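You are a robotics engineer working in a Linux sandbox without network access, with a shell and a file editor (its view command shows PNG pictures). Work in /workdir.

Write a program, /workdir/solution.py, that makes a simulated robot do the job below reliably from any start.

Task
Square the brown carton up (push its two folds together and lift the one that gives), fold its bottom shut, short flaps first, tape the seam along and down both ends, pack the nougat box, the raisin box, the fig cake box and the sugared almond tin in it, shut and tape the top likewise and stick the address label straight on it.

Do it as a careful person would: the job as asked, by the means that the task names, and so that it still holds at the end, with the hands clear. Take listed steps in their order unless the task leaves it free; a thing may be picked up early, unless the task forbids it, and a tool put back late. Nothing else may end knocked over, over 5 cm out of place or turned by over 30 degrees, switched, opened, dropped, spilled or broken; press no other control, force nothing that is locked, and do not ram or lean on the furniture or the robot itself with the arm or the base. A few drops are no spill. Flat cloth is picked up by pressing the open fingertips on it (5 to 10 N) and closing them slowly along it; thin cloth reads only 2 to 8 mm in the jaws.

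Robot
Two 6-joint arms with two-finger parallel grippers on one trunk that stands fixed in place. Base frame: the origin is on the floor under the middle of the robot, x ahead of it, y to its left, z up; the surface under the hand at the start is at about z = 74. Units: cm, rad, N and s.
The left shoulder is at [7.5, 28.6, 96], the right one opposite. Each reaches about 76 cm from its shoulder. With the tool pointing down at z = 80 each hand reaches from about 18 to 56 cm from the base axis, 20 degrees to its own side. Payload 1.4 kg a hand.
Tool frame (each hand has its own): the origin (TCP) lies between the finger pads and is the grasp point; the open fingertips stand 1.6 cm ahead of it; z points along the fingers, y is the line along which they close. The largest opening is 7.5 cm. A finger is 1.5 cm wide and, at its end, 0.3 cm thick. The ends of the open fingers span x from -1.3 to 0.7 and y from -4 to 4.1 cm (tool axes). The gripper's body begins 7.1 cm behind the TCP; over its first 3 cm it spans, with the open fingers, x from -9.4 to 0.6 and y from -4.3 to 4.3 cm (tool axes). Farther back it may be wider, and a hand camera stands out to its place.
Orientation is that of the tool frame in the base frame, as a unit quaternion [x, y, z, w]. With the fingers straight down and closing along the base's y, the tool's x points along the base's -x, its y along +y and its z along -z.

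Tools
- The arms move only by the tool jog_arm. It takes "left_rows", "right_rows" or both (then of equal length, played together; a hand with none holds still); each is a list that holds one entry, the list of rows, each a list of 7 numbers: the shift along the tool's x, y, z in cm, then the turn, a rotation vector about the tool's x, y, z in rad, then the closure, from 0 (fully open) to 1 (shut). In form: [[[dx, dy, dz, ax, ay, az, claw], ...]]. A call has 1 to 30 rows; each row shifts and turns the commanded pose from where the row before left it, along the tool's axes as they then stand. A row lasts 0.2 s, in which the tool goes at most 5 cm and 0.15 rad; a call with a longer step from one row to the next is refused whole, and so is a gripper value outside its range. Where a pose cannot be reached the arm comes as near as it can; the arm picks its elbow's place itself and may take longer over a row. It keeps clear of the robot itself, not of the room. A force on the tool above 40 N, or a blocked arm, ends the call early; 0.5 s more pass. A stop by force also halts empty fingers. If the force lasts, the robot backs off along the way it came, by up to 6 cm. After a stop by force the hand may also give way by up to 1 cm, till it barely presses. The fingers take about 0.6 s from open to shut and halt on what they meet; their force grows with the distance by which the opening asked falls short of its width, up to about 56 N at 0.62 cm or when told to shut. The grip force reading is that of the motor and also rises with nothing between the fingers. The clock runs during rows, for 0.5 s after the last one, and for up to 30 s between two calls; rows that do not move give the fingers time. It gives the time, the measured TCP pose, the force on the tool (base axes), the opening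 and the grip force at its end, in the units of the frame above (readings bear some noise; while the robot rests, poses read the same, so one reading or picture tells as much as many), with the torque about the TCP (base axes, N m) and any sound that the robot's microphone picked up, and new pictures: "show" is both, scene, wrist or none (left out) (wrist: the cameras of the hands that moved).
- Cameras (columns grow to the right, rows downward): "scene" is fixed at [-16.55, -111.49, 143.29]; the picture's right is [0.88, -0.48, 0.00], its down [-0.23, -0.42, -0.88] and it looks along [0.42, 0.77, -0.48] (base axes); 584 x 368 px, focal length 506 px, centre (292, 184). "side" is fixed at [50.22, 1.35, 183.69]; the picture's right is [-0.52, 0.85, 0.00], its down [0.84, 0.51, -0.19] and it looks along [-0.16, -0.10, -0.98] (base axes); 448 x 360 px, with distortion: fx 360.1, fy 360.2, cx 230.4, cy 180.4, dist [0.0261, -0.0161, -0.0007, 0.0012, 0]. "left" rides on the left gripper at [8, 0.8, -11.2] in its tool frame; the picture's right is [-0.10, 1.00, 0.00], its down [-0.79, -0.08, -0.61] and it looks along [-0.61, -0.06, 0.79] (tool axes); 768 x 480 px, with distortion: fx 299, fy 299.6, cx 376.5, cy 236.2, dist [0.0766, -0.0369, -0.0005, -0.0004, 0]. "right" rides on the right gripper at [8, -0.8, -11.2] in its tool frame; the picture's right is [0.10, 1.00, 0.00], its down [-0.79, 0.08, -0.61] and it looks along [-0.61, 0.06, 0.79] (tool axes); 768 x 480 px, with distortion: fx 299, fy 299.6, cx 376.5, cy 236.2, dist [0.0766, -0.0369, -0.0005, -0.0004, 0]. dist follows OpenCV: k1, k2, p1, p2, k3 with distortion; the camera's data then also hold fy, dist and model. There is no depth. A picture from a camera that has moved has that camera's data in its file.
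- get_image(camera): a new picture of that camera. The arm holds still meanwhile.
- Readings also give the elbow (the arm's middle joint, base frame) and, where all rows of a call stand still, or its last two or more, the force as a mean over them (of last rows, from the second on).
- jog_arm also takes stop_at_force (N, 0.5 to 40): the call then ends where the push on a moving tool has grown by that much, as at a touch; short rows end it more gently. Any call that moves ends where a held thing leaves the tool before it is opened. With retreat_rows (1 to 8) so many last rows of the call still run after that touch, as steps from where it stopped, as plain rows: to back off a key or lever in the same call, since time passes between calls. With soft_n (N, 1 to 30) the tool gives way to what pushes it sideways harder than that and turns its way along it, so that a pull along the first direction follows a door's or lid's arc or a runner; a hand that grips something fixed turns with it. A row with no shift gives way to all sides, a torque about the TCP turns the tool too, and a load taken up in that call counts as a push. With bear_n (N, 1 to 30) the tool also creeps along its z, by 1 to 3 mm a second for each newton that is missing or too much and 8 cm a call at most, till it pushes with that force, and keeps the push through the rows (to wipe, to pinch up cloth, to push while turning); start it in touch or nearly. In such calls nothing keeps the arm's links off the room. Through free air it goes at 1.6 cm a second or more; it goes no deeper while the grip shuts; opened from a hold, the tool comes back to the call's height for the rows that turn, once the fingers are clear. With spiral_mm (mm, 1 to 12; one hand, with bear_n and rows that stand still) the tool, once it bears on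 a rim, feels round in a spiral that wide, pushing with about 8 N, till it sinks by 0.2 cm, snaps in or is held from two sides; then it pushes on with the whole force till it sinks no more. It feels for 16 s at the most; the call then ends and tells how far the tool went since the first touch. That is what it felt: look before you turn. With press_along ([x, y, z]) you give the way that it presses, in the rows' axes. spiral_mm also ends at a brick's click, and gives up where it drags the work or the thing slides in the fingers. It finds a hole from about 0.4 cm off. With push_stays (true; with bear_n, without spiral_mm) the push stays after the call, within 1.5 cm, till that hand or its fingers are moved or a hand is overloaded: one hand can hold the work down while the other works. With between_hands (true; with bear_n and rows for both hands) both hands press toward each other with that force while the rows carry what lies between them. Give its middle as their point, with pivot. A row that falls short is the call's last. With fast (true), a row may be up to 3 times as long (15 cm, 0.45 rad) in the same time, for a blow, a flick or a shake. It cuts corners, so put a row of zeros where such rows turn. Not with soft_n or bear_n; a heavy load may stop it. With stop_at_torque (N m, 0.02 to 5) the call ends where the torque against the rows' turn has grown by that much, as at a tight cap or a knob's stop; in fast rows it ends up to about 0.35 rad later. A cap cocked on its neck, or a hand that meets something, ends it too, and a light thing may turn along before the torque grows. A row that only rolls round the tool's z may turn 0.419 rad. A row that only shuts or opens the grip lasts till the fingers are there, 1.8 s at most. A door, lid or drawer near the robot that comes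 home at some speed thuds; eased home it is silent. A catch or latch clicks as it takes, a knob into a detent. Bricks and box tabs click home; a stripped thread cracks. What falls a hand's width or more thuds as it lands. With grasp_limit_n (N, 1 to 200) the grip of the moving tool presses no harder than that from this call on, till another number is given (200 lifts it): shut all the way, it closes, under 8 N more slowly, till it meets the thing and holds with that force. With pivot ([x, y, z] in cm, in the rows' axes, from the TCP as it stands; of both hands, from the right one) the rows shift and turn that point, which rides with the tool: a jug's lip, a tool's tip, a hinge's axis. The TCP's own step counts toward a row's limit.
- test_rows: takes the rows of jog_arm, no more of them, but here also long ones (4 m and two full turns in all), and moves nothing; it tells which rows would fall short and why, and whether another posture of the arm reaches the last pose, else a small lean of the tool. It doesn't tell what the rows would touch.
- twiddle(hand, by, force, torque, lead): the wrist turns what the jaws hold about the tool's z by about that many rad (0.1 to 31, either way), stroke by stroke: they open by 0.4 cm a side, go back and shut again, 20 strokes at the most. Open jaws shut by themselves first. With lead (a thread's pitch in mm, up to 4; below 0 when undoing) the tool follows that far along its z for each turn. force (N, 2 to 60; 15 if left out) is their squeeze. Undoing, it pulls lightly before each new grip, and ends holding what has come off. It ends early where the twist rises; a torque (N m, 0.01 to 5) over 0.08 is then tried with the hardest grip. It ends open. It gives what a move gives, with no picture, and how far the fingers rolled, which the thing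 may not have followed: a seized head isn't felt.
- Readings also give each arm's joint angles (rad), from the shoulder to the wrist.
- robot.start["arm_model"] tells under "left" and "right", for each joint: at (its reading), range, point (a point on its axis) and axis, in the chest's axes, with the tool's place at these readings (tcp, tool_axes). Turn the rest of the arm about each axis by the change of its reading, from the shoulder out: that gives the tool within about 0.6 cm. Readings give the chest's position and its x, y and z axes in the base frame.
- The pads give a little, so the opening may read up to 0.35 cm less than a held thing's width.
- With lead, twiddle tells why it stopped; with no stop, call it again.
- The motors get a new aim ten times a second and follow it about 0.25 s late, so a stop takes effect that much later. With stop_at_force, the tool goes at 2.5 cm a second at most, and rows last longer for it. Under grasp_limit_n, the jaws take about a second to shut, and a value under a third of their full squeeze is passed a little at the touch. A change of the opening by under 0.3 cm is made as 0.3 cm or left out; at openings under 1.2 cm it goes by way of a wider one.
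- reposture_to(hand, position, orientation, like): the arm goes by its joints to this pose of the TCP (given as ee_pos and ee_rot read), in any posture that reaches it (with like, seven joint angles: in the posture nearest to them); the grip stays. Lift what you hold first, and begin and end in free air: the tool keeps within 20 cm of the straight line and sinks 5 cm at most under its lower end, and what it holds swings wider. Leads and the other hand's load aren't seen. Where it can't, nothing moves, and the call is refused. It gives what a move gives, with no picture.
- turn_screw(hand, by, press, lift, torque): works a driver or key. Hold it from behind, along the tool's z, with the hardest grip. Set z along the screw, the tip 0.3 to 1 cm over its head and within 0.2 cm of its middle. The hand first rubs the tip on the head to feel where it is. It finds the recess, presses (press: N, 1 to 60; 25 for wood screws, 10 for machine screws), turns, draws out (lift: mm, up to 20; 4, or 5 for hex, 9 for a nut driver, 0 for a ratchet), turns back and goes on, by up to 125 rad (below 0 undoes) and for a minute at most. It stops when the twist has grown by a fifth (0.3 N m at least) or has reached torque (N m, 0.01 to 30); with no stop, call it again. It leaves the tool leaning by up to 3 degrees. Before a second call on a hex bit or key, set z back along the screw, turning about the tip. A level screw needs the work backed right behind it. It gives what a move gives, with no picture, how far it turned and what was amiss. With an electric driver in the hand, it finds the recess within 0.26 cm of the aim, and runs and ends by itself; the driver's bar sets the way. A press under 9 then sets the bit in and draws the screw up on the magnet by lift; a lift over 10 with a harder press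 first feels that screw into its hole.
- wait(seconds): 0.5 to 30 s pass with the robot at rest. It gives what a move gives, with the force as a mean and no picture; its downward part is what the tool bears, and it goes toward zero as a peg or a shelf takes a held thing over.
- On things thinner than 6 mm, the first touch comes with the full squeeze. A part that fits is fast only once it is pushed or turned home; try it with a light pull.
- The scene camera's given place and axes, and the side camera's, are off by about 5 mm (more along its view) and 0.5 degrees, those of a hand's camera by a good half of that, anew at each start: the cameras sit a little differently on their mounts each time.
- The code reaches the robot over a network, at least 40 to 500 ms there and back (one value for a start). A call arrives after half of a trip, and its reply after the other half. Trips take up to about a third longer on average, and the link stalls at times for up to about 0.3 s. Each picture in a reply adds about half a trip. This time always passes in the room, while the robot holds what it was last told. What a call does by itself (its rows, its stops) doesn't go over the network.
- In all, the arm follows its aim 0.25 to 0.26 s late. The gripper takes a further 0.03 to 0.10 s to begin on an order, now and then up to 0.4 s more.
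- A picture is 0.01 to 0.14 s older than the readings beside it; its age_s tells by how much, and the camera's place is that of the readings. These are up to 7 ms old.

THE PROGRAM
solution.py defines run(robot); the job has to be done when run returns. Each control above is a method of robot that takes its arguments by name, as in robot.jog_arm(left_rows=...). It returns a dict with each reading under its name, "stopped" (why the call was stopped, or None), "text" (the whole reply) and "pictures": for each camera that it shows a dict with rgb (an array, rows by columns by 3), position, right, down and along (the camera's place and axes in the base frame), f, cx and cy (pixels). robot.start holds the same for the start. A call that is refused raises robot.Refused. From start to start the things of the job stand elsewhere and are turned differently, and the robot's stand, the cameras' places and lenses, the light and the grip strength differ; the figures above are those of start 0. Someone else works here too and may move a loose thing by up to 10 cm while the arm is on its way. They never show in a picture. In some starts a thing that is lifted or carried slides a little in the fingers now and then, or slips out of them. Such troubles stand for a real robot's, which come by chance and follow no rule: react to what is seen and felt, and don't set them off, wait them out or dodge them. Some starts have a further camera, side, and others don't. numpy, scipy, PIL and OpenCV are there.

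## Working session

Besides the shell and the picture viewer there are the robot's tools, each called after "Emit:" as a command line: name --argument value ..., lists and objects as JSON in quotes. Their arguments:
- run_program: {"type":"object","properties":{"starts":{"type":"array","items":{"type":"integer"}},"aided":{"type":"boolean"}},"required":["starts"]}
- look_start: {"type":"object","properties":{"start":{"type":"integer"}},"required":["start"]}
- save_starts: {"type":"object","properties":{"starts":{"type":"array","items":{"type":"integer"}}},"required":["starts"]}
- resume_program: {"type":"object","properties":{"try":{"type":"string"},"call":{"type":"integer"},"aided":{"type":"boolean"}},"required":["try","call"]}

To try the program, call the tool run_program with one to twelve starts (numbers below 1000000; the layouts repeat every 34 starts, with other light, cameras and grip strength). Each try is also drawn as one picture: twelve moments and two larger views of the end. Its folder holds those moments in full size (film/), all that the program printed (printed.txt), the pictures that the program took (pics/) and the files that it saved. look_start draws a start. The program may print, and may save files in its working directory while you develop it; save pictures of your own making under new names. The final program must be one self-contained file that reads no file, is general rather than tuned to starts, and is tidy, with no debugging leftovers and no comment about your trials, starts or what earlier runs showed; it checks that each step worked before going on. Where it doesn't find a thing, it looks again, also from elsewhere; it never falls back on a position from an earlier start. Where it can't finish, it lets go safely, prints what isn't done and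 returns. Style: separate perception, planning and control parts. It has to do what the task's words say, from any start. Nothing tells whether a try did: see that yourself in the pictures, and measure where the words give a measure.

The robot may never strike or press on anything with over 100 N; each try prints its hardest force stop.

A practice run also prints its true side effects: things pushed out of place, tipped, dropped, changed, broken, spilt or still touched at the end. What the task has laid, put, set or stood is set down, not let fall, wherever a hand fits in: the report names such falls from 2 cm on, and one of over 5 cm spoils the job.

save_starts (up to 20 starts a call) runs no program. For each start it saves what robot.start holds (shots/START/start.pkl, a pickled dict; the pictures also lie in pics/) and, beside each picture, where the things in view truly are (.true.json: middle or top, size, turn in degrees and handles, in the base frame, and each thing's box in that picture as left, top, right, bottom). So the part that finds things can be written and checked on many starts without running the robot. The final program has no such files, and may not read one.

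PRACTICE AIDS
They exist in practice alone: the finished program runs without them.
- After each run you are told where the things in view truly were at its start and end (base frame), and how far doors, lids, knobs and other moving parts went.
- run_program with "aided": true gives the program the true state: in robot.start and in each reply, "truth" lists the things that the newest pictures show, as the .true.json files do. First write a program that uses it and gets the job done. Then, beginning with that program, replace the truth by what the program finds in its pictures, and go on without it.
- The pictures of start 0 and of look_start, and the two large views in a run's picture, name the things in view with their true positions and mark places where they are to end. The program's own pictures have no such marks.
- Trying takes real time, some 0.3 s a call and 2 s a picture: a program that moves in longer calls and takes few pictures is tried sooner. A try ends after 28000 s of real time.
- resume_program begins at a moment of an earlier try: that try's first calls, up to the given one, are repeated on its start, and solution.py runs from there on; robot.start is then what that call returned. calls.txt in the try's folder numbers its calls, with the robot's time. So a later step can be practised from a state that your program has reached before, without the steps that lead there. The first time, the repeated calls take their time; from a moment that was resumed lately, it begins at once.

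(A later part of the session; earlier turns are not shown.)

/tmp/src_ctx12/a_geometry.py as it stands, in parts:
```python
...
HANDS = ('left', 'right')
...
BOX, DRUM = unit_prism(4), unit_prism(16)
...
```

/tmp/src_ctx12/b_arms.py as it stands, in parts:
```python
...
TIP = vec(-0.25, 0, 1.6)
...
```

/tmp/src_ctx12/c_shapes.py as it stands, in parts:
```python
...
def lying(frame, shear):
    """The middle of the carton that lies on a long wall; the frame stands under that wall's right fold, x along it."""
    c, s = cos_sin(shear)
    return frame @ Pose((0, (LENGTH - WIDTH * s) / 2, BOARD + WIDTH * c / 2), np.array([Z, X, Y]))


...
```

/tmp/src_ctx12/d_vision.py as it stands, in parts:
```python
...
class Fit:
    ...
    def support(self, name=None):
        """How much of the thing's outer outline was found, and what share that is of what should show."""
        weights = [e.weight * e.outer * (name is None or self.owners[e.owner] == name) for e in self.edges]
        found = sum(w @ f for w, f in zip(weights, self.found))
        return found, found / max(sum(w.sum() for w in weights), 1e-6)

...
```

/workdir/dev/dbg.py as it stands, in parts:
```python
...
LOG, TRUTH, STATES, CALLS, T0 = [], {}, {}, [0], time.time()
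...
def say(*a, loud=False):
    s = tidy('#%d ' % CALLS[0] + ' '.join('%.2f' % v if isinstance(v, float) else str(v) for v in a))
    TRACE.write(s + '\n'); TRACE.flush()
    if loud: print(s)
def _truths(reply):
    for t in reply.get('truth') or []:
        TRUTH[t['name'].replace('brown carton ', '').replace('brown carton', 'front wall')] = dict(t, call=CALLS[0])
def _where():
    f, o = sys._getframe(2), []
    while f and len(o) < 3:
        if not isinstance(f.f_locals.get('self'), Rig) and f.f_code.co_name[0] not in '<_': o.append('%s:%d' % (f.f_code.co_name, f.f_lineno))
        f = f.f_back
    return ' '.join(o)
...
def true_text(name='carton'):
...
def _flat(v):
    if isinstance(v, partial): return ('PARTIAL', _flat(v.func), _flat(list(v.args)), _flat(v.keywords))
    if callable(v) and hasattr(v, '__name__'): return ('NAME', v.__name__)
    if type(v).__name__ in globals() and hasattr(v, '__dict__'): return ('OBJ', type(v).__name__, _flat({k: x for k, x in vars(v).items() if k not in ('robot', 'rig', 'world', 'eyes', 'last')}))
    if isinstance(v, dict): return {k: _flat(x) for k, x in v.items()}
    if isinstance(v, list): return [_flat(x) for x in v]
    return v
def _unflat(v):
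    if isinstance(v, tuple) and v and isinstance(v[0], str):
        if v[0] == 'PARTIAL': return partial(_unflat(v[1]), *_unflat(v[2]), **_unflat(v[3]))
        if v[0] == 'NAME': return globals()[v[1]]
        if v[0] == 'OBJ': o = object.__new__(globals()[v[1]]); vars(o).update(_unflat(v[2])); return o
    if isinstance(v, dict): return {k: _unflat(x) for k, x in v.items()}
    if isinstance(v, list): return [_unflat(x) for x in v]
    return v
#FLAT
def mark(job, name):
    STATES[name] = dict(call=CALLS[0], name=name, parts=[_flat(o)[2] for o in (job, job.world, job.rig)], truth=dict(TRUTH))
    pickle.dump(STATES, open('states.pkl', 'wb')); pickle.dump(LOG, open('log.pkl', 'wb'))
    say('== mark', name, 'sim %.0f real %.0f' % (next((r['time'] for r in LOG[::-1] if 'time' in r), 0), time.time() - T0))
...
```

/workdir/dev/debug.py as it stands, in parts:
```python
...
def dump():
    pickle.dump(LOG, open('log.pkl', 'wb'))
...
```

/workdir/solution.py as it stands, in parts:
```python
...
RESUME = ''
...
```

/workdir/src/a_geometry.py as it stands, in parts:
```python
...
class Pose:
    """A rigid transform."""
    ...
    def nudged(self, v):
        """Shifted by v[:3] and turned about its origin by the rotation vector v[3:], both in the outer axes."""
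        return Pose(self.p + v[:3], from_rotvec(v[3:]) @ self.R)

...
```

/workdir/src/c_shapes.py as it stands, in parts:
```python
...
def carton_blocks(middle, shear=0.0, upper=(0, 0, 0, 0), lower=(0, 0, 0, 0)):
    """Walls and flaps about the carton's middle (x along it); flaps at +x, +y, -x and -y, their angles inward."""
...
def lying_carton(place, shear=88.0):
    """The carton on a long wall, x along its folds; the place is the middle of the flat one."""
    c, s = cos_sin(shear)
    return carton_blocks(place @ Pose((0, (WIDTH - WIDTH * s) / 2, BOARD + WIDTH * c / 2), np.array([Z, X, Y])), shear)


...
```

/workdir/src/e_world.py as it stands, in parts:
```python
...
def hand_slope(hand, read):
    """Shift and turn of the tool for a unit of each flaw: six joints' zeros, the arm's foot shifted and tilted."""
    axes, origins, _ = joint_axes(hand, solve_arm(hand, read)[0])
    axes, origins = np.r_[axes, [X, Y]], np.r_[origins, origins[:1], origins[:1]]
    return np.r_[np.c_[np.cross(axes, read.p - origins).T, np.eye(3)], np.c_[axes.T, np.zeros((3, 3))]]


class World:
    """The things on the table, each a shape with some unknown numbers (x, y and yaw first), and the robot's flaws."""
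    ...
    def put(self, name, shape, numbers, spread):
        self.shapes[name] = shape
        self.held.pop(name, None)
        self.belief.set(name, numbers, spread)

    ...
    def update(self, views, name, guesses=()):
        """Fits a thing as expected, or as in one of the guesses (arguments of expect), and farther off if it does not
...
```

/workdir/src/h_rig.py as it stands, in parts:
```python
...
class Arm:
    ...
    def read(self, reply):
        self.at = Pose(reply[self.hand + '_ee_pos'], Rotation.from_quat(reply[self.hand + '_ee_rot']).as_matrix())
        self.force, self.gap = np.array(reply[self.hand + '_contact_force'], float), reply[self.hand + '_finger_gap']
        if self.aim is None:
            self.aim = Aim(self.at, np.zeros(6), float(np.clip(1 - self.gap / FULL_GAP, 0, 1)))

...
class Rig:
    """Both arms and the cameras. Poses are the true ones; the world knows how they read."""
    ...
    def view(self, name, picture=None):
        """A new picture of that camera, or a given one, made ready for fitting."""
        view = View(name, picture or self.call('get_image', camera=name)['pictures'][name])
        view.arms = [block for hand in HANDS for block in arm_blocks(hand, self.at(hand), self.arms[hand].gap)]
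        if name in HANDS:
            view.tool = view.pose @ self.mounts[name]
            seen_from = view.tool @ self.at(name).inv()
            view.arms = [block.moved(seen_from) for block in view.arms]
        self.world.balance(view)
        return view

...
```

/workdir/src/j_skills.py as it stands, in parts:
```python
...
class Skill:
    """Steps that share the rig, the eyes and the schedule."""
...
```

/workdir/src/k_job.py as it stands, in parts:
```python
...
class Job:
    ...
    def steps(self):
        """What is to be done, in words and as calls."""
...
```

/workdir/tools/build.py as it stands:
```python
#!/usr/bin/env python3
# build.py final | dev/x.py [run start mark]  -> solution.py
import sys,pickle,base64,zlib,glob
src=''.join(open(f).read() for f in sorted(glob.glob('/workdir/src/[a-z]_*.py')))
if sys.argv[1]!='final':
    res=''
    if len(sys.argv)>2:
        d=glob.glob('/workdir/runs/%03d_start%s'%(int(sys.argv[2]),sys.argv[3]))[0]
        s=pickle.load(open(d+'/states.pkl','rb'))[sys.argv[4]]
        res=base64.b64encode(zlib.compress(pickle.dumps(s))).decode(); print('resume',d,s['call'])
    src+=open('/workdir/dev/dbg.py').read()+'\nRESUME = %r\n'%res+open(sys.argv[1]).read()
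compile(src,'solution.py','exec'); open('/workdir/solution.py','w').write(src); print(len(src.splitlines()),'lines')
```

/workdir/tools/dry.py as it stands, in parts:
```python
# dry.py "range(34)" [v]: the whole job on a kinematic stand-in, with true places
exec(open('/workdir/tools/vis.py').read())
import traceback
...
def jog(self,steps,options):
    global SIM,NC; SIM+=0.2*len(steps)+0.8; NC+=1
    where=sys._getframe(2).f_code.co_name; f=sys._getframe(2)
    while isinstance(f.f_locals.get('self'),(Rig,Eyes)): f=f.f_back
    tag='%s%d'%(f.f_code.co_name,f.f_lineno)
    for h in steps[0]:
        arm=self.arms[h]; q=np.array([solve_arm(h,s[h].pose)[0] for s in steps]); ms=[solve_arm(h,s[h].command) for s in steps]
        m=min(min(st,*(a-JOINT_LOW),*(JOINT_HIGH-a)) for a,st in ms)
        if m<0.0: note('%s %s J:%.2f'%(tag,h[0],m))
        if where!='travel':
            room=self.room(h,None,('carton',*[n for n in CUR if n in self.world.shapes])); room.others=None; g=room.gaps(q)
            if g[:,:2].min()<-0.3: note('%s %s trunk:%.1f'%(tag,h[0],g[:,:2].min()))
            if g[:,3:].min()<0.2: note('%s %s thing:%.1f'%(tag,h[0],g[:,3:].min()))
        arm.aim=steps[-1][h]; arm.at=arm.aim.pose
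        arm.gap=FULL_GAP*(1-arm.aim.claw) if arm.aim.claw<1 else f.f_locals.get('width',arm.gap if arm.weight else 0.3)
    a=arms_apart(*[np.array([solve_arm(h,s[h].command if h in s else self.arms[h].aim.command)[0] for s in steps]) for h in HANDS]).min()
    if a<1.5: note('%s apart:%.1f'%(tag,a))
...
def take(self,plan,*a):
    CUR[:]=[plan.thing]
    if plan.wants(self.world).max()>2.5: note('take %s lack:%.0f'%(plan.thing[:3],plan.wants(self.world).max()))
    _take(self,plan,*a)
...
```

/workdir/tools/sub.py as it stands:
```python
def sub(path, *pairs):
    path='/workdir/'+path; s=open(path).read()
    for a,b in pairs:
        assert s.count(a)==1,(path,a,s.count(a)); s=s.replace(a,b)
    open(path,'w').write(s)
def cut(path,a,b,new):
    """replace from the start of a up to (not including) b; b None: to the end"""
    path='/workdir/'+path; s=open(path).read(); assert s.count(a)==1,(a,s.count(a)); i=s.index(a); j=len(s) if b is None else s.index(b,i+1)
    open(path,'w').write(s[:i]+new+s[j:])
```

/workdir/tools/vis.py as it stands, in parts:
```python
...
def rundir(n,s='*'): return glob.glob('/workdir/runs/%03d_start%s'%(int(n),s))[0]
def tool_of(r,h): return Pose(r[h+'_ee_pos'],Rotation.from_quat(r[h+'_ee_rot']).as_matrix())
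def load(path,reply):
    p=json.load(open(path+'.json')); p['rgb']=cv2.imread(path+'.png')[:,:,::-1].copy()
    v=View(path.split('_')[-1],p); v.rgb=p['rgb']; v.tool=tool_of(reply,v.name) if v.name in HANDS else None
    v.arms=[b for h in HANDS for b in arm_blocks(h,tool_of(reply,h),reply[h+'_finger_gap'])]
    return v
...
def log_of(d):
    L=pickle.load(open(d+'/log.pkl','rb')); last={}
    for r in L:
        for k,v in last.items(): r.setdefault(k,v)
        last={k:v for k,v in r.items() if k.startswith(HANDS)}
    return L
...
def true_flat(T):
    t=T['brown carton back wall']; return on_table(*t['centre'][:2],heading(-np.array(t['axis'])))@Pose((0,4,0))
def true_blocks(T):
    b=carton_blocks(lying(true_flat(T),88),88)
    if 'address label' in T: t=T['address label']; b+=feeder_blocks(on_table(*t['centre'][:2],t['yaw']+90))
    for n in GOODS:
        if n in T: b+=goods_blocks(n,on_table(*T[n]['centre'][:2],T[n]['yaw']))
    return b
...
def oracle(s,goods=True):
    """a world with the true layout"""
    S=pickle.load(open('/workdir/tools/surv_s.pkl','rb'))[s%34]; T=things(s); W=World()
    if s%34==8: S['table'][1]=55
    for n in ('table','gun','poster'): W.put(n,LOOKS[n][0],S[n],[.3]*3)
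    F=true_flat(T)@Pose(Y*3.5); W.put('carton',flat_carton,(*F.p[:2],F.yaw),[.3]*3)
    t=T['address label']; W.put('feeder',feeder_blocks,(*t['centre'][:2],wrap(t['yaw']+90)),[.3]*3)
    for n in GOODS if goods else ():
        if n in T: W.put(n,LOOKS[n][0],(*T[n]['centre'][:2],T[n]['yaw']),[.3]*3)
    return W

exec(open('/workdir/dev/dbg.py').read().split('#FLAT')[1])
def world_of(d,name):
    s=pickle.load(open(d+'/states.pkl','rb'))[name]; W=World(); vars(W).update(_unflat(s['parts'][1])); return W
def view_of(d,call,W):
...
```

```bash
cd /workdir && sed -n 331,640p src/g_plans.py
```

```text
        orientations = rot(Y, -self.left_lean) @ down(-90, self.left_tilt), rot(Y, -self.right_lean) @ down(90, 45)
        return self.pair(self.across, SHORT_WALL, self.hinge - HINGE_DROP, 0, orientations, angle, force, out, up)

    def hold(self, x, y, z, lean=0.0):
        """The left fingers' slanted edge laid over both short flaps."""
        return self.across @ tip_at((x, y, self.hinge + z), rot(Y, -self.hold_lean - lean) @ rot(X, -44) @ down(90), vec(-1, 0, 1.6))

    def stances(self):
        return [*({hand: self.short_pinch(flap, *at)} for flap, hand in self.creasers.items() for at in ((0, 5.8), (0, 0), (52, 0))),
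                self.shorts(22, 0, 4.5, 1), self.shorts(55, 3.1), self.shorts(120, 3.1),
                dict(left=self.hold(2.5, 14, 5, 15), right=self.long_pinch(1, 0)), dict(left=self.hold(3, -6, 4.5)),
                dict(left=Push(self.hold(3.2, -6, -1.2), -2.5 * Z), right=self.long_pinch(1, 38, 2)),
                *(dict(right=self.long_pinch(*at).ahead(-back)) for at, back in (((1, 0), 6.5), ((1, 70, 2), 0), ((3, 0, 6), 6.5), ((3, 0), 0)))]


def gun_grip(tilt, along):
    """The right hand's pose on the gun's handle, from the roller."""
    c, s = cos_sin(tilt)
    return Pose((along, HANDLE_Y, -0.6), aim(vec(s, 0, -c), vec(-1, 0, -1)))


class Sealing(Folding):
    """With the carton lengthwise: the second long flap is bent, both are folded and held, and the tape is rolled on."""
    FREE = dict(lean=(20, 6), weigh_tilt=(48, 3), weigh_x=(-7.5, 0.8), grip_tilt=(30, 6), grip_along=(-18.6, 1.0), shift=(7, 3),
                side_yaw=(-50, 10))
    ROLLER, LEG = 1.25, 5.6
    END = SHORT_WALL + BOARD / 2 + ROLLER
    GUN_BALLS = np.array([(0, 0, 1.5, 1.7), (0, 0, -1.5, 1.7), (-4, 2, 0, 3.5), (-10.1, 5.7, 0, 6.2), (-20, 3, 0, 2), (-26.5, 3, 0, 2.3)])
    held = None

    @property
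    def grip(self):
        return self.held or gun_grip(self.grip_tilt, self.grip_along)

    def follow(self, world):
        super().follow(world)
        self.held = (world.place('gun') @ GUN_ROLLER).inv() if 'gun' in world.held else None

    @property
    def pushed(self):
        return self.at(self.place @ Pose(X * self.shift))

    def longs(self, angle, force=0.0, out=0.0, up=0.0):
        orientations = [rot(Y, -self.lean) @ down(-90 * side, 47) for side in (1, -1)]
        return self.pair(self.place, LONG_WALL, self.hinge, -2, orientations, angle, force, out, up)

    def weigh(self, z, force=0.0, back=0.0, aside=0.0):
        """The left hand's open jaws astride the seam, near its near end."""
        pose = self.place @ tip_at((self.weigh_x - back, aside, self.hinge + z), down(0, self.weigh_tilt), EDGE)
        return Push(pose, -Z * force, EDGE)

    def side_hold(self, z, force=0.0):
        return Push(self.place @ tip_at((-5, 5.8, self.hinge + z), down(self.side_yaw, 48), EDGE), -Z * force, EDGE)

    def roller(self, x, z, slope, ahead=0.0, press=0.0):
        """The right hand with the gun's roller over the seam, z above the lid, and the handle so far from upright."""
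        c, s = cos_sin(slope)
        frame = Pose((x, 0, self.hinge + 0.2 + z), np.column_stack([(s, 0, -c), (c, 0, s), -Y]))
        return Push(self.place @ frame @ self.grip, self.place.R @ vec(ahead, 0, -press), self.grip.inv().p)

    def gun_load(self):
        return np.c_[self.grip.inv() @ self.GUN_BALLS[:, :3], self.GUN_BALLS[:, 3]]

    def stances(self):
        end, pushed, weigh = self.END, self.pushed, self.weigh(0.2, 12)
        hold = pushed.side_hold(0.2, 12)
        return [dict(right=self.long_pinch(3, 0)), dict(right=self.long_pinch(3, 70, 2)), self.longs(22, 0, 4.5, 1), self.longs(60, 4.8),
                self.longs(84, 4.8), dict(left=self.weigh(7)), dict(left=weigh, right=self.roller(end + 1.8, -self.LEG, 21)),
                dict(left=weigh, right=self.roller(end, -self.LEG, 19, -3.5)), dict(left=weigh, right=self.roller(end - 2.7, self.ROLLER, 33, 0, 4)),
                dict(left=weigh, right=self.roller(0.5, self.ROLLER, 26, 0, 6)), dict(right=self.roller(1.7 - end, self.ROLLER, 44, 0, 6)),
                dict(right=self.roller(-end, -1.8, 46, 2, 1)), dict(left=hold, right=pushed.roller(-end, -2.4, 55, 4, 1)),
                dict(left=hold, right=pushed.roller(-end, -self.LEG, 55, 4, 1)), dict(left=hold, right=pushed.roller(-end - 3.8, -self.LEG, 35)),
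                *self.sequel(pushed.place @ Pose(X * 1.0)).first_stances()]

    def footprints(self):
        return [footprint(self.place), footprint(self.pushed.place @ Pose(X * 1.5))]

    def obstacles(self, world):
        return world.blocks('carton', 'gun', *GOODS)

    def wants(self, world):
        camera = GUN_ROLLER @ self.grip @ hand_balls(0)[-1, :3]
        return np.r_[super().wants(world), shortfall(camera[2], 3.6, 0.3)]


class Toppling(Plan):
    """The open jaws' outer pads squeeze the upturned carton (at start) near its near end and lift it; it swings onto its far wall."""
    FREE = dict(first_tilt=(68, 4), last_tilt=(20, 7))
    OPENING = FULL_GAP
    INSET, GRIP = 3.0, 12.5

    @classmethod
    def starting(cls, start):
        return cls(start=start)

    def follow(self, world):
        self.start = world.place('carton')

    def hands(self, frame, share, out=0.0, force=0.0, back=0.0):
        R = rot(Y, -self.first_tilt - (self.last_tilt - self.first_tilt) * share)
        stance = {}
        for hand, side in zip(HANDS, (1, -1)):
            own = vec(-0.25, 3.75 * side, 1.5)
            pose = frame @ tip_at(Y * side * (LONG_WALL + BOARD / 2 + out), R @ rot(X, -42 * side) @ down(), own)
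            stance[hand] = Push(pose.ahead(-back), -frame.R[:, 1] * side * force, own)
        return stance

    def taking(self, *how):
        return self.hands(self.start @ Pose((self.INSET - SHORT_WALL - BOARD / 2, 0, self.GRIP)), 0, *how)

    def hanging(self, share, ahead, z, *how):
        """On the way to, or at, the place where the carton is to lie."""
        under = (self.start @ Pose(X * (self.INSET - SHORT_WALL - BOARD / 2))).toward(self.place @ Pose(X * (ahead - 1.3)), share)
        return self.hands(under.shifted(Z * z), share, *how)

    def lifting(self, share, force):
        top = math.hypot(2 * SHORT_WALL + BOARD - self.INSET, self.GRIP) + 2.0
        return self.hanging(share, 5.5, self.GRIP + (top - self.GRIP) * share, 0, force)

    def lowering(self, ahead, z, *how):
        return self.hanging(1, ahead, 2 * SHORT_WALL + BOARD - self.INSET + z, *how)

    def first_stances(self):
        return [self.taking(0.8, 0, 5), self.taking(0, 6)]

    def stances(self):
        sequel = Righting(start=self.place)
        return [*self.first_stances(), self.lifting(0.5, 6), self.lifting(1, 6), self.lowering(0, 0, 0, 6), self.lowering(0, 0, 1, 0, 6),
                *sequel.first_stances()]

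    def footprints(self):
        return [footprint(self.place @ Pose(X * -3.6), 17.4), footprint(self.place @ Pose(X * 4), 20)]


def label_pinch(x, z, tilt=68):
    return tip_at((x, 0, z), down(0, tilt) @ rot(Z, 90))


class Peeling(Plan):
    """The left hand pinches the end of the label that sticks out of the feeder, and lifts it off."""
    FREE = dict(tilt=(68, 6), back=(1.0, 0.25))
    thing = 'feeder'

    def pinch(self, back=0.0, up=0.0):
        return self.place @ label_pinch(1.6 - LABEL[0] / 2 - back, FEEDER_HEIGHT + up, self.tilt)

    def way(self):
        return [self.pinch(back * self.back, up) for back, up in ((0.6, 1), (2.1, 3.5), (4.1, 7.5), (7.1, 11.5))]

    def stances(self):
        return [dict(left=pose) for pose in (self.pinch(5.5, 1), self.pinch(), *self.way())]

    def obstacles(self, world):
        return world.blocks('feeder')

    def crowding(self, world):
        return np.zeros(0)


class Labelling(Plan):
    """The left hand lays the label on the shut carton's left flap; the right fingers pin it and sweep it flat."""
    FREE = dict(sweep_yaw=(55, 10))
    SPOT = Pose((0, 3.0, TOP_UP + 0.25))

    def lay(self, x, z):
        return self.place @ self.SPOT @ label_pinch(x, z)

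    def sweep(self, x, z, force=0.0, aside=0.0):
        return Push(self.place @ self.SPOT @ tip_at((x, -aside, z), down(self.sweep_yaw, 42), EDGE), -Z * force, EDGE)

    def stances(self):
        return [dict(left=self.lay(-2.6, 8), right=self.sweep(4, 4, 0, 9)), dict(left=self.lay(-4.3, 0.9), right=self.sweep(3.5, 0, 5)),
                dict(left=self.lay(-9.9, 3.5), right=self.sweep(0, 0, 5)), dict(right=self.sweep(-5, 0, 5))]

    first_stances = stances


def goods_grip(name, along, tilt):
    """The left hand's pose on one of the goods, from its foot."""
    return tip_at((along, 0, max(0.9, GOODS[name][0][2] - (2.4 if name == TIN else 1.8))), down(0, tilt))


def goods_load(name, grip):
    length, width, height = GOODS[name][0]
    return np.array([(*(grip.inv() @ vec(x, 0, height / 2)), math.hypot(width, height) / 2 + 0.3)
                     for x in vec(-1, 0, 1) * (length - width) / 2])


class Fetching(Plan):
    """A hand takes a thing from the place, or sets it down there; grip is its pose from the thing, spin the thing's twin."""
    OPENING, SPARE = FULL_GAP, 1.0
    hand, spin = 'left', 0

    @classmethod
    def options(cls, world, thing, grips):
        """For each grip, and each turn that leaves the thing alike."""
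        place = world.place(thing)
        facing = heading(place.p - ARM_BASE['left']) - place.yaw
        spins = sorted(range(0, 360, 15 if thing == TIN else 180), key=lambda spin: abs(wrap(spin - facing)))
        return [cls(place.spun(spin), thing=thing, grip=grip, spin=spin) for grip in grips for spin in spins]

    @property
    def pose(self):
        return self.place @ self.grip

    @property
    def hover(self):
        return self.pose.shifted(Z * 3).ahead(-4)

    def follow(self, world):
        self.place = world.place(self.thing).spun(self.spin)

    def stances(self):
        return [{self.hand: pose} for pose in (self.pose, self.hover, self.pose.shifted(Z * 7))]

    def obstacles(self, world):
        return world.blocks(self.thing)

    def crowding(self, world):
        return np.zeros(0)


class Packing(Plan):
    """The left hand sets the goods side by side on the carton's floor."""
    # For each, in packing order: its x, y and lean as it is let go, and the grip's place along it and tilt.
    SLOTS = {'nougat box': (-3.5, -4.0, -15, 1.5, -12), 'fig cake box': (-4.7, 1.7, -4, 2.5, -14),
             'raisin box': (4.7, 1.7, -5, 2.6, -14), TIN: (6.2, -3.9, -14, 0, -24)}
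    OPENING = 6.0
    held = {}

    def follow(self, world):
        super().follow(world)
        self.held = {name: world.place(name).inv() for name in world.held}

    def grip(self, name):
        return self.held.get(name) or goods_grip(name, *self.SLOTS[name][3:])

    def way(self, name):
        """The thing's foot, from above the flaps down to its slot."""
        x, y, lean = self.SLOTS[name][:3]
        side = -1.5 + 0.35 * (y + 1.5) + lean * 0.07
        steps = [(-2.5, 22.3, -22), (-2.5, 19.3, -22), (side - 0.5, 12, min(lean, -10)), (side + 0.3, 8.5, min(lean, -5)),
                 (y, 4.2 if name == TIN else 3.6, lean), (y, 0.5, lean)]
        return [self.place @ Pose((x, y, z + abs(cos_sin(lean)[1]) * 2.6), rot(X, lean) @ rot(Z, 180 * (x > 0))) for y, z, lean in steps]

    def stances(self):
        return [dict(left=foot @ self.grip(name)) for name in self.SLOTS for foot in self.way(name)[1:]]


class Schedule:
    """The plans of all the steps, each at the place where it has most room, and the part of the table that they need."""

    def __init__(self, world):
        def placed(leeway, *plans):
            tune(world, plans, vec(*leeway))
            return plans[0]

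        self.square = placed((8, 10, 12), Squaring(on_table(49.5, -9, 0)))
        self.upend = Upending(start=self.square.fold @ Pose((HEIGHT / 2 + 0.8, LENGTH / 2, 0)))
        self.tuck = {BOTTOM_UP: placed((5, 5, 8), Tucking(on_table(41.5, -3.5, 64), hinge=BOTTOM_UP), self.upend),
                     TOP_UP: placed((5, 5, 8), Tucking(on_table(41.5, -3.5, 64), hinge=TOP_UP))}
        self.seal = {BOTTOM_UP: placed((5, 6, 10), Sealing(on_table(46, -11, 0), hinge=BOTTOM_UP, sequel=Toppling.starting)),
                     TOP_UP: placed((5, 6, 10), Sealing(on_table(47, -12, 0), hinge=TOP_UP, sequel=Labelling))}
        self.topple = placed((5, 6, 10), Toppling(on_table(47.3, -4, 0), start=self.seal[BOTTOM_UP].pushed.place @ Pose(X)))
        self.right = placed((5, 6, 10), Righting(on_table(44, -4, 10), start=self.topple.place))
        self.pack = placed((6, 8, 12), Packing(on_table(40, -2.5, 55)))
        self.slide = placed((), Sliding(self.square.place, start=world.place('carton')))
        plans = [self.square, self.upend, *self.tuck.values(), *self.seal.values(), self.topple, self.right, self.pack]
        moves = [(self.right, self.pack)] + [(self.tuck[hinge], self.seal[hinge]) for hinge in self.tuck]
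        self.footprints = [block for plan in plans + [self.slide] for block in plan.footprints()]
        self.footprints += [footprint(a.place.toward(b.place, share)) for a, b in moves for share in (0.3, 0.6)]
        balls = np.vstack([plan.taken(world) for plan in plans])
        self.balls = balls[balls[:, 2] - balls[:, 3] < TABLE + 9]

    def room(self, points):
        """From the points to what the carton and the arms will take up."""
        arms = spatial.distance.cdist(points.reshape(-1, 3), self.balls[:, :3]) - self.balls[:, 3]
        return np.minimum(distances(self.footprints, points).min(-1), arms.min(1).reshape(points.shape[:-1]))

    def packing_grip(self, world, name):
        return best_of(world, Fetching.options(world, name, [self.pack.grip(name)]))

    def misplaced(self, world, name):
        """Whether one of the goods is in the way, or out of reach for the grip in which it is packed."""
        return self.room(rim(world.blocks_of(name))).min() < 2.2 or self.packing_grip(world, name).lack > 2.5

    def parking(self, world, name):
        """The plan for setting the thing in the hand down at a free place, from which it can be packed."""
        length, width, height = GOODS[name][0]
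        spots = [(x, y, heading(vec(x, y, 0) - ARM_BASE['left']) + turn)
                 for x in np.arange(20, 58, 1.5) for y in np.arange(4, 62, 1.5) for turn in (0, -35, 35, -70, 70)]
        outline = np.array([(u * length / 2, v * width / 2, height) for u in (-1, 0, 1) for v in (-1, 1)])
        points = np.array([on_table(*spot) @ outline for spot in spots])
        others = world.blocks(name, 'carton')
        lacks = np.max([(4 - self.room(points).min(1)) / 0.7, (4.5 - distances(others, points - Z * (height - 1)).min((1, 2))) / 0.9,
                        (2 - world.spare(points).min(1)) / 0.6, (norm((points.mean(1) - ARM_BASE['left'])[:, :2]) - 42) / 3], 0)
        lacks, best = np.maximum(lacks, 0), None
        for i in np.argsort(lacks + norm((points.mean(1) - (34, 30, 0))[:, :2]) / 100)[:250]:
            if best and best.lack < lacks[i] + 0.3:
                break
            put, again = (Fetching(on_table(*spots[i]), thing=name, grip=grip) for grip in (world.place(name).inv(), self.pack.grip(name)))
            put.lack = max(lacks[i], put.wants(world).max(), again.wants(world).max())
            best = put if not best or put.lack < best.lack else best
        return best
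```

```bash
cd /workdir && python3 - <<'E'
exec(open('tools/sub.py').read())
sub('tools/vis.py',("b=carton_blocks(lying(true_flat(T),88),88)","b=lying_carton(true_flat(T)@Pose(Y*3.5))"),("W.put('carton',flat_carton,","W.put('carton',lying_carton,"),
 ("for n in ('table','gun','poster'): W.put","S['gun']=np.array(S['gun'])-(0,0,3.5)\n    for n in ('table','gun','poster'): W.put"))
sub('dev/dbg.py',
 ("if callable(v) and hasattr(v, '__name__'): return ('NAME', v.__name__)","if callable(v) and hasattr(v, '__qualname__'): return ('NAME', v.__qualname__)"),
 ("not in ('robot', 'rig', 'world', 'eyes', 'last')}))","not in ('robot', 'rig', 'world', 'eyes', 'last', 'skills')}))"),
 ("    if isinstance(v, list): return [_flat(x) for x in v]\n","    if isinstance(v, list): return [_flat(x) for x in v]\n    if v is BOX or v is DRUM: return ('NAME', 'BOX' if v is BOX else 'DRUM')\n    if isinstance(v, tuple): return ('TUPLE', [_flat(x) for x in v])\n"),
 ("        if v[0] == 'NAME': return globals()[v[1]]\n","        if v[0] == 'NAME': return eval(v[1], globals())\n        if v[0] == 'TUPLE': return tuple(_unflat(v[1]))\n"),
 )
cut('dev/dbg.py',"def mark(job, name):",None,'''def _parts(job): return (job.world, job.rig, *job.skills)
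def mark(job, name):
    STATES[name] = dict(call=CALLS[0], name=name, parts=[_flat(o)[2] for o in _parts(job)], truth=dict(TRUTH))
    pickle.dump(STATES, open('states.pkl', 'wb')); pickle.dump(LOG, open('log.pkl', 'wb'))
    say('== mark', name, 'sim %.0f real %.0f' % (next((r['time'] for r in LOG[::-1] if 'time' in r), 0), time.time() - T0))
def restore(job):
    if not RESUME: return None
    s = pickle.loads(zlib.decompress(base64.b64decode(RESUME)))
    for o, part in zip(_parts(job), s['parts']): vars(o).update(_unflat(part))
    for skill in job.skills: skill.schedule = job.skills[0].schedule
    job.rig.take(job.rig.robot.start); CALLS[0] = s['call']; TRUTH.update(s['truth'])
    return s['name']
_find, _update = World.find, World.update
def _dfind(self, views, name, *a, **k):
    t = time.time(); ok = _find(self, views, name, *a, **k)
    say('find', name, self.belief[name] if ok else 'NONE', true_text(name), '%.0fs' % (time.time() - t)); return ok
def _dupdate(self, views, name, guesses=()):
    t = time.time(); before = self.belief[name].copy()
    pickle.dump(_flat([self, name, list(guesses), [(v.name, getattr(v, 'tool', None), v.arms, v.cast, v.call) for v in views]]), open('fit%03d.pkl' % CALLS[0], 'wb'))
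    fit = _update(self, views, name, guesses)
    say('see', name, ''.join(v.name[0] for v in views), before, '->', *((self.belief[name], '%.0f %.2f' % fit.support(name)) if fit else ('NONE',)), true_text(name),
        *['%s %s %.0f %.2f' % (n, self.belief[n] * (1, 1, 1, 57, 57, 57), *fit.support(n)) for n in self.held if fit and n in fit.numbers], '%.0fs' % (time.time() - t))
    return fit
World.find, World.update = _dfind, _dupdate
_view = Rig.view
def _dview(self, *a):
    v = _view(self, *a); v.call = CALLS[0]; return v
Rig.view = _dview
_check = check
def check(condition, trouble):
    if not condition: say('TROUBLE', trouble, _where(), true_text(), loud=True)
    _check(condition, trouble)
''')
sub('tools/vis.py',("_unflat(s['parts'][1])","_unflat(s['parts'][0])"))
E
time python3 tools/dry.py "[8]" v
```

```text
   find the things                      sim   5 cpu 3.2
   clear the work area                  sim  26 cpu 0.7
   square the carton up                 sim  63 cpu 1.0
   stand it bottom up                   sim  63 cpu 15.3
   crease one short bottom flap         sim  23 cpu 0.4
   crease the other short bottom flap   sim  19 cpu 0.2
   fold the short bottom flaps          sim  24 cpu 0.2
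   bend one long bottom flap in         sim  43 cpu 0.2
   bend the other long bottom flap in   sim  31 cpu 0.2
   fold the long bottom flaps           sim  24 cpu 0.5
   tape the bottom                      sim 100 cpu 1.0
   put the tape gun back                sim  14 cpu 0.6
   lay it on its end                    sim  32 cpu 0.7
   stand it top up                      sim  51 cpu 8.0
   pack the nougat box                  sim  55 cpu 0.4
   pack the fig cake box                sim  37 cpu 0.5
   pack the raisin box                  sim  36 cpu 0.4
   pack the sugared almond tin          sim  44 cpu 0.5
   crease one short top flap            sim  43 cpu 0.7
   crease the other short top flap      sim  19 cpu 0.2
   fold the short top flaps             sim  24 cpu 0.2
   bend one long top flap in            sim  43 cpu 0.2
   bend the other long top flap in      sim  30 cpu 0.2
   fold the long top flaps              sim  27 cpu 0.6
   tape the top                         sim 100 cpu 1.3
   put the tape gun back                sim  14 cpu 0.2
   take the label                       sim  19 cpu 0.2
   stick the label on                   sim  38 cpu 1.6
   clear the hands                      sim   3 cpu 0.0
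8 sim 1050 calls 416 pics 172 cpu 39 fig(30,46) slidel1.0 bring bring | approach67 apart:-0.8; lay_seam420 apart:1.5
real	0m39.669s
user	0m39.425s
sys	0m0.216s
```

```bash
cd /workdir && cat > dev/x_job.py <<'E'
STOP = None
PATIENCE = 3
TROUBLES = [0]
_back_off = Skill.back_off
def _dback(self):
    TROUBLES[0] += 1
    say('RETRY after', str(sys.exc_info()[1]))
    if TROUBLES[0] > PATIENCE: raise SystemError('out of patience')
    return _back_off(self)
Skill.back_off = _dback
def run(robot):
    job = Job(robot); _truths(robot.start)
    since = restore(job)
    try:
        for i, (words, action) in enumerate(job.steps()):
            if since and i < int(since): continue
            if i == STOP: break
            mark(job, str(i)); say('>>', words)
            action()
        else:
            print('Done.')
    except Exception as e:
        say('END', i, words, repr(e)[:200], ' '.join('%s:%d' % (f.name, f.lineno) for f in traceback.extract_tb(e.__traceback__)[-5:]), loud=True)
    mark(job, 'end' if i != STOP else str(i))
E
python3 - <<'E'
exec(open('/workdir/tools/sub.py').read())
sub('tools/dry.py',("    tag='%s%d'%(f.f_code.co_name,f.f_lineno)\n","    tag='%s%d'%(f.f_code.co_name,f.f_lineno)+('<'+f.f_back.f_code.co_name if f.f_code.co_name in ('approach','roll') else '')\n"))
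E
sed -i 's/^STOP = None/STOP = 12/' dev/x_job.py; sed -i 's/^PATIENCE = 3/PATIENCE = 1/' dev/x_job.py; python3 tools/build.py dev/x_job.py; (nohup python3 tools/dry.py "range(34)" > /tmp/dry.txt 2>&1 &)
```

```text
2631 lines
```

Emit:
run_program --starts '[42]' --aided true

```text
start 42: the program ran to its end; ended at 318 s after 184 calls; force stops 0; side effects: none; picture: runs/098_start42/film.png
truly, at the start (base frame, cm): brown carton middle [44.7, -4.5, 74.2], turned -90.0 degrees; nougat box middle [39.6, 37.1, 75.2], turned -98.0 degrees; brown carton inside top [40.5, -4.5, 81.8], turned -90.0 degrees; raisin box middle [32.9, 23.4, 75.8], turned 22.0 degrees; fig cake box middle [29.1, 12.1, 75.5], turned 95.0 degrees; sugared almond tin middle [50.3, 34.2, 76.9], turned -42.0 degrees; address label middle [55.2, 23.0, 81.5], turned -90.0 degrees; brown carton front bottom flap middle [36.1, -4.5, 74.2], turned to 0.0 degrees (shut 90.0, open 0.0); brown carton left bottom flap middle [36.5, -1.0, 74.8], turned to 0.0 degrees (shut 90.0, open 0.0); brown carton back bottom flap middle [36.1, -19.5, 75.1], turned to 0.0 degrees (shut 90.0, open 0.0); brown carton left wall middle [44.7, -1.0, 74.8], turned to 2.0 degrees (shut 90.0, open 0.0); brown carton right bottom flap middle [36.5, -23.0, 74.4], turned to -0.0 degrees (shut 90.0, open 0.0); brown carton back wall middle [44.7, -19.5, 75.1], turned to 178.0 degrees (shut 90.0, open 0.0); brown carton right wall middle [44.7, -23.0, 74.4], turned to 2.0 degrees (shut 90.0, open 0.0); label feeder middle [57.8, 23.0, 77.7], turned -90.0 degrees; brown carton left top flap middle [52.9, -1.0, 74.8], turned to 0.0 degrees (shut 90.0, open 0.0)
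truly, at the end (base frame, cm): brown carton middle [51.0, -2.9, 74.2], turned -93.0 degrees; nougat box middle [39.6, 37.1, 75.2], turned -98.0 degrees; brown carton inside top [46.8, -2.7, 81.9], turned -93.0 degrees; raisin box middle [32.9, 23.4, 75.8], turned 22.0 degrees; fig cake box middle [28.9, 38.2, 75.5], turned -90.0 degrees; sugared almond tin middle [50.3, 34.2, 76.9], turned -42.0 degrees; address label middle [55.2, 23.0, 81.5], turned -90.0 degrees; brown carton front bottom flap middle [42.4, -2.4, 74.2], turned to -0.0 degrees (shut 90.0, open 0.0); brown carton back bottom flap middle [41.5, -17.4, 75.1], turned to -0.5 degrees (shut 90.0, open 0.0); brown carton left bottom flap middle [43.0, 1.1, 74.8], turned to 0.3 degrees (shut 90.0, open 0.0); brown carton back wall middle [50.1, -17.9, 75.1], turned to 178.0 degrees (shut 90.0, open 0.0); brown carton right bottom flap middle [41.7, -20.9, 74.5], turned to 0.8 degrees (shut 90.0, open 0.0); brown carton right wall middle [49.9, -21.4, 74.4], turned to 2.0 degrees (shut 90.0, open 0.0); brown carton back top flap middle [58.8, -18.4, 75.1], turned to 0.1 degrees (shut 90.0, open 0.0); brown carton right top flap middle [58.2, -21.9, 74.4], turned to 0.0 degrees (shut 90.0, open 0.0); brown carton left wall middle [51.2, 0.6, 74.8], turned to 2.0 degrees (shut 90.0, open 0.0)
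truly, parts that move: brown carton front bottom flap turns from 90 (shut) to 0 (open) degrees: 0 at the start, 0 to 0 on the way, -0 at the end; brown carton left bottom flap turns from 90 (shut) to 0 (open) degrees: 0 at the start, -0.1 to 0.3 on the way, 0.3 at the end; brown carton back bottom flap turns from 90 (shut) to 0 (open) degrees: 0 at the start, -0.5 to 0 on the way, -0.5 at the end; brown carton left wall turns from 90 (shut) to 0 (open) degrees: 2 at the start, 2 to 3 on the way, 2 at the end; brown carton right bottom flap turns from 90 (shut) to 0 (open) degrees: -0 at the start, -0.1 to 0.8 on the way, 0.8 at the end; brown carton back wall turns from 90 (shut) to 0 (open) degrees: 178 at the start, 177 to 178 on the way, 178 at the end; brown carton right wall turns from 90 (shut) to 0 (open) degrees: 2 at the start, 2 to 3 on the way, 2 at the end; brown carton left top flap turns from 90 (shut) to 0 (open) degrees: 0 at the start, 0 to 0 on the way, 0 at the end
#112 TROUBLE the fold was not felt take_flat:2095 square:2073 insist:1974 TRUE [49.9 -10.3 74.7] z-axis -2/0 sh 88 T[nan 0 -0 nan] B[-0 0 -0 -0]
#184 TROUBLE the carton does not stay square square:2084 insist:1974 run:2626 TRUE [50.6 -10.4 74.6] z-axis -3/0 sh 88 T[nan 0 0 nan] B[0 -0 1 -0]
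#184 END 2 square the carton up SystemError('out of patience') run:2626 insist:1978 _dback:2615
```

```bash
cd /workdir && cut -c1-230 runs/098_start42/trace.txt; cat /tmp/dry.txt; cat > tools/calls.py <<'E'
# calls.py run a b [hand]: the log between two calls
exec(open('/workdir/tools/vis.py').read())
d=rundir(*sys.argv[1].split('_')); L=log_of(d); hs=[h for h in HANDS if len(sys.argv)<5 or h[0] in sys.argv[4]]
np.set_printoptions(precision=1)
for r in L:
    if int(sys.argv[2])<=r['call']<=int(sys.argv[3]) and r['name']!='get_image':
        o=[]
        for h in hs:
            if h+'_rows' in r['args'] or len(hs)==1:
                t=tool_of(r,h); t=t.nudged(hand_slope(h,t)@r['flaws'][h])
                o.append('%s tip%s e%s F%s g%.1f'%(h[0],t@TIP-Z*74,r['err'][h],np.round(r[h+'_contact_force']).astype(int),r[h+'_finger_gap']))
        print(r['call'],' '.join(w for w in r['where'].split()[:2]),' '.join(o).replace('[ ','[').replace('  ',' ').replace('. ',' '),r.get('heard') or '')
E
python3 tools/calls.py 98 84 112
```

```text
#0 == mark 0 sim 0 real 0
#0 >> find the things
#0 find carton [44.5 -12.2 -0.5] TRUE [44.7 -12 74.7] z-axis -0/0 sh 88 T[0 nan nan nan] B[0 0 -0 0] 2s
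#0 find table [25.1 54.9 -0.3] 0s
#0 find poster [72.4 -13 -0.2] 2s
#22 find gun [49.5 -42.1 9.9] TRUE [46.1 -43.6 76.9] y10.0 t0 2s
#22 find feeder [55 23 -0] TRUE [55.2 23 81.5] y-90.0 t0 1s
#22 find nougat box [39.4 37.1 82.5] TRUE [39.6 37.1 75.2] y-98.0 t0 1s
#22 find fig cake box [28.8 12 -85 ] TRUE [29.1 12.1 75.5] y95.0 t0 1s
#22 find raisin box [32.7 23.4 22.2] TRUE [32.9 23.4 75.8] y22.0 t0 1s
#22 find sugared almond tin [50.2 34.3 0 ] TRUE [50.3 34.2 76.9] y-42.0 t0 0s
#22 == mark 1 sim 43 real 51
#22 >> clear the work area
#26 see fig cake box lss [28.8 12 -85 ] -> [28.7 12 -85.2] 31 0.88 TRUE [29.1 12.1 75.5] y95.0 t0 0s
#42 == mark 2 sim 93 real 104
#42 >> square the carton up
#47 see carton lss [44.6 -12.2 -0.2] -> [44.6 -12.3 -0.3] 108 0.83 TRUE [44.7 -12 74.6] z-axis -0/0 sh 88 T[0 0 nan 0] B[0 0 -0 0] 0s
#60 see carton lss [48.6 -10.3 -0.3] -> [48.9 -11.2 2 ] 108 0.83 TRUE [48.9 -11 74.7] z-axis 2/0 sh 88 T[0 0 nan 0] B[0 0 -0 0] 0s
#66 see carton lrss [48.9 -11.2 2 ] -> [48.8 -11.1 2.2] 134 0.86 TRUE [48.9 -11 74.7] z-axis 2/0 sh 88 T[nan 0 -0 nan] B[0 0 -0 0] 0s
#112 TROUBLE the fold was not felt take_flat:2095 square:2073 insist:1974 TRUE [49.9 -10.3 74.7] z-axis -2/0 sh 88 T[nan 0 -0 nan] B[-0 0 -0 -0]
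#112 RETRY after None
#124 see carton lrss [48.8 -11.1 2.2] -> [49.8 -10.5 -2.5] 195 0.82 TRUE [49.9 -10.2 74.6] z-axis -2/-1 sh 88 T[nan nan -0 nan] B[-0 0 -0 nan] 0s
#130 see carton lrss [49.8 -10.5 -2.5] -> [49.7 -10.4 -2 ] 132 0.86 TRUE [49.9 -10.2 74.7] z-axis -2/0 sh 88 T[nan 0 -0 nan] B[-0 0 -0 -0] 0s
#183 see carton lrss [49.7 -10.4 -2 ] -> [50.3 -10.7 -3.1 88.4] 129 0.82 TRUE [50.5 -10.4 74.6] z-axis -3/0 sh 88 T[nan 0 0 nan] B[0 -0 1 -0] 1s
#184 TROUBLE the carton does not stay square square:2084 insist:1974 run:2626 TRUE [50.6 -10.4 74.6] z-axis -3/0 sh 88 T[nan 0 0 nan] B[0 -0 1 -0]
#184 RETRY after None
#184 END 2 square the carton up SystemError('out of patience') run:2626 insist:1978 _dback:2615
#184 == mark end sim 318 real 320
0 sim 123 calls 50 pics 22 cpu 23 fig(30,31) sug(41,38) slidelr1.0 | TROUBLE stand it bottom up: there is no way for the right hand (upend158 roll_up169 approach67)
1 sim 1086 calls 439 pics 180 cpu 36 fig(32,34) nou(34,46) slidelr1.0 bring rai(34,30) bring | approach67<roll_up apart:-2.4; lay_seam420 apart:1.5
2 sim 1164 calls 472 pics 189 cpu 45 fig(34,30) nou(42,22) rai(29,20)!2 sug(44,31)!2 slidelr1.0 bring nou(50,24) fig(47,19) bring | approach67<roll_up apart:0.4; lay_seam420 apart:1.4
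3 sim 1192 calls 478 pics 194 cpu 50 fig(30,26) sug(42,31) nou(29,16) slidelr0.8 slidelr1.0 bring nou(48,38) fig(29,26) bring | take nou lack:3; take304 l thing:-0.1; take305 l thing:0.1; take306 l thing:0.1; approach67<slide apart:-2.4; approach67<roll_up apart:-1.0
4 sim 1063 calls 425 pics 177 cpu 42 fig(44,24) sug(44,44) slidelr1.0 bring bring | approach67<roll_up apart:-2.3; lay_seam420 apart:1.5
5 sim 1078 calls 437 pics 178 cpu 39 fig(29,38) rai(34,26) sug(32,14) slidel1.0 bring bring | approach67<roll_up apart:-3.0; lay_seam420 apart:1.5
6 sim 1084 calls 440 pics 180 cpu 49 fig(30,34) sug(41,38) slidelr1.0 bring nou(44,25) bring | take310 l thing:-0.7; approach67<roll_up apart:-2.8; lay_seam420 apart:1.5
7 sim 390 calls 157 pics 70 cpu 26 fig(40,37)!3 nou(41,37)!5 rai(41,37)!5 sug(38,30)!4 slidelr1.0 | lower316 l thing:-3.0; lower319 l thing:-4.5; lower321 l thing:-0.8; set_down329 l thing:-2.1; take sug lack:12; take304 l J:-0.25; take305 l J:-0.31; take306 l J:-0.31; take310 l J:-0.34; approach67<roll_up apart:0.7; roll_up174 l J:-0.13; roll_up176 l J:-0.13; take gun lack:10; TROUBLE tape the bottom: the right hand cannot reach its place (tape393 take303 approach67)
8 sim 1050 calls 416 pics 172 cpu 43 fig(30,46) slidel1.0 bring bring | approach67<roll_up apart:-0.8; lay_seam420 apart:1.5
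84 take_flat:2091 square:2073 l tip[35.7 -6.4 0.6] e[-0.6 0.3 -0.1] F[0 1 0] g0.1 
85 take_flat:2091 square:2073 l tip[36.1 -6.3 0.5] e[-0.6 0.1 0 ] F[0 2 1] g0.1 
86 take_flat:2091 square:2073 l tip[36.3 -6.4 0.6] e[-0.5 0.2 -0 ] F[0 2 1] g0.1 
87 take_flat:2091 square:2073 l tip[36.5 -6.3 0.4] e[-0.5 0.1 0.1] F[-2 1 1] g0.1 
88 take_flat:2091 square:2073 l tip[36.8 -6.2 0.3] e[-0.5 0.1 0.2] F[-2 2 1] g0.1 
89 take_flat:2091 square:2073 l tip[37.1 -6.3 0.5] e[-0.4 0.2 0 ] F[-1 1 0] g0.1 
90 take_flat:2093 square:2073 l tip[36.8 -6.4 -0.1] e[0.1 0.3 0.7] F[-1 0 9] g0.1 
91 take_flat:2094 square:2073 r tip[40.7 -31.6  1.6] e[0.1 -0.1 -0.1] F[-1 0 1] g0.0 
92 take_flat:2094 square:2073 r tip[40.6 -31.6  1.2] e[0.2 -0.1 0.3] F[0 0 0] g0.0 
93 take_flat:2094 square:2073 r tip[40.6 -31.6  0.9] e[0.2 -0.1 0.4] F[-1 0 2] g0.0 
94 take_flat:2094 square:2073 r tip[40.5 -31.6  0.6] e[0.3 -0.1 0.5] F[0 1 1] g0.0 
95 take_flat:2094 square:2073 r tip[40.7 -31.6  0.4] e[0.1 -0.1 0.4] F[-1 1 0] g0.0 
96 take_flat:2094 square:2073 r tip[40.7 -31.6  0.2] e[0.1 -0.1 0.4] F[-2 0 2] g0.0 
97 take_flat:2094 square:2073 r tip[40.7 -31.6  0.2] e[0.1 -0  0.1] F[-3 0 2] g0.0 
98 take_flat:2094 square:2073 r tip[40.7 -31.6  0.2] e[0.1 -0 -0.1] F[-4 -1 5] g0.0 
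99 take_flat:2094 square:2073 r tip[40.7 -31.6  0.1] e[0.1 -0 -0.3] F[-4 -1 6] g0.0 
100 take_flat:2094 square:2073 r tip[41.7 -32  0.7] e[-0.9 0.4 -1.2] F[0 0 1] g0.0 
101 take_flat:2094 square:2073 r tip[41.4 -31.8  0.3] e[-0.7 0.1 0.2] F[0 -1 0] g0.0 
102 take_flat:2094 square:2073 r tip[41.4 -31.4  0.3] e[-0.6 0  0.1] F[0 -1 0] g0.0 
103 take_flat:2094 square:2073 r tip[41.4 -31.2  0.3] e[-0.6 0.1 0.1] F[1 -2 1] g0.0 
104 take_flat:2094 square:2073 r tip[41.4 -30.8  0.4] e[-0.7 0.1 0.1] F[1 0 -1] g0.0 
105 take_flat:2094 square:2073 r tip[41.3 -30.6  0.4] e[-0.6 0.1 -0 ] F[1 0 -1] g0.0 
106 take_flat:2094 square:2073 r tip[41.3 -30.2  0.4] e[-0.6 0 -0 ] F[1 -1 -1] g0.0 
107 take_flat:2094 square:2073 r tip[41.3 -29.9  0.4] e[-0.5 0 -0 ] F[2 -2 -1] g0.0 
108 take_flat:2094 square:2073 r tip[41.2 -29.7  0.4] e[-0.5 0.1 0 ] F[2 -1 0] g0.0 
109 take_flat:2094 square:2073 r tip[41.2 -29.4  0.3] e[-0.5 0.2 0.1] F[0 -1 -1] g0.0 
110 take_flat:2094 square:2073 r tip[41.1 -29.1  0.3] e[-0.5 0.1 0.1] F[1 -1 -1] g0.0 
111 take_flat:2094 square:2073 r tip[41.1 -28.7  0.4] e[-0.4 0.1 0 ] F[1 -1 -1] g0.0 
112 take_flat:2094 square:2073 r tip[41 -28.4  0.4] e[-0.3 0 -0 ] F[0 0 0] g0.0 
```

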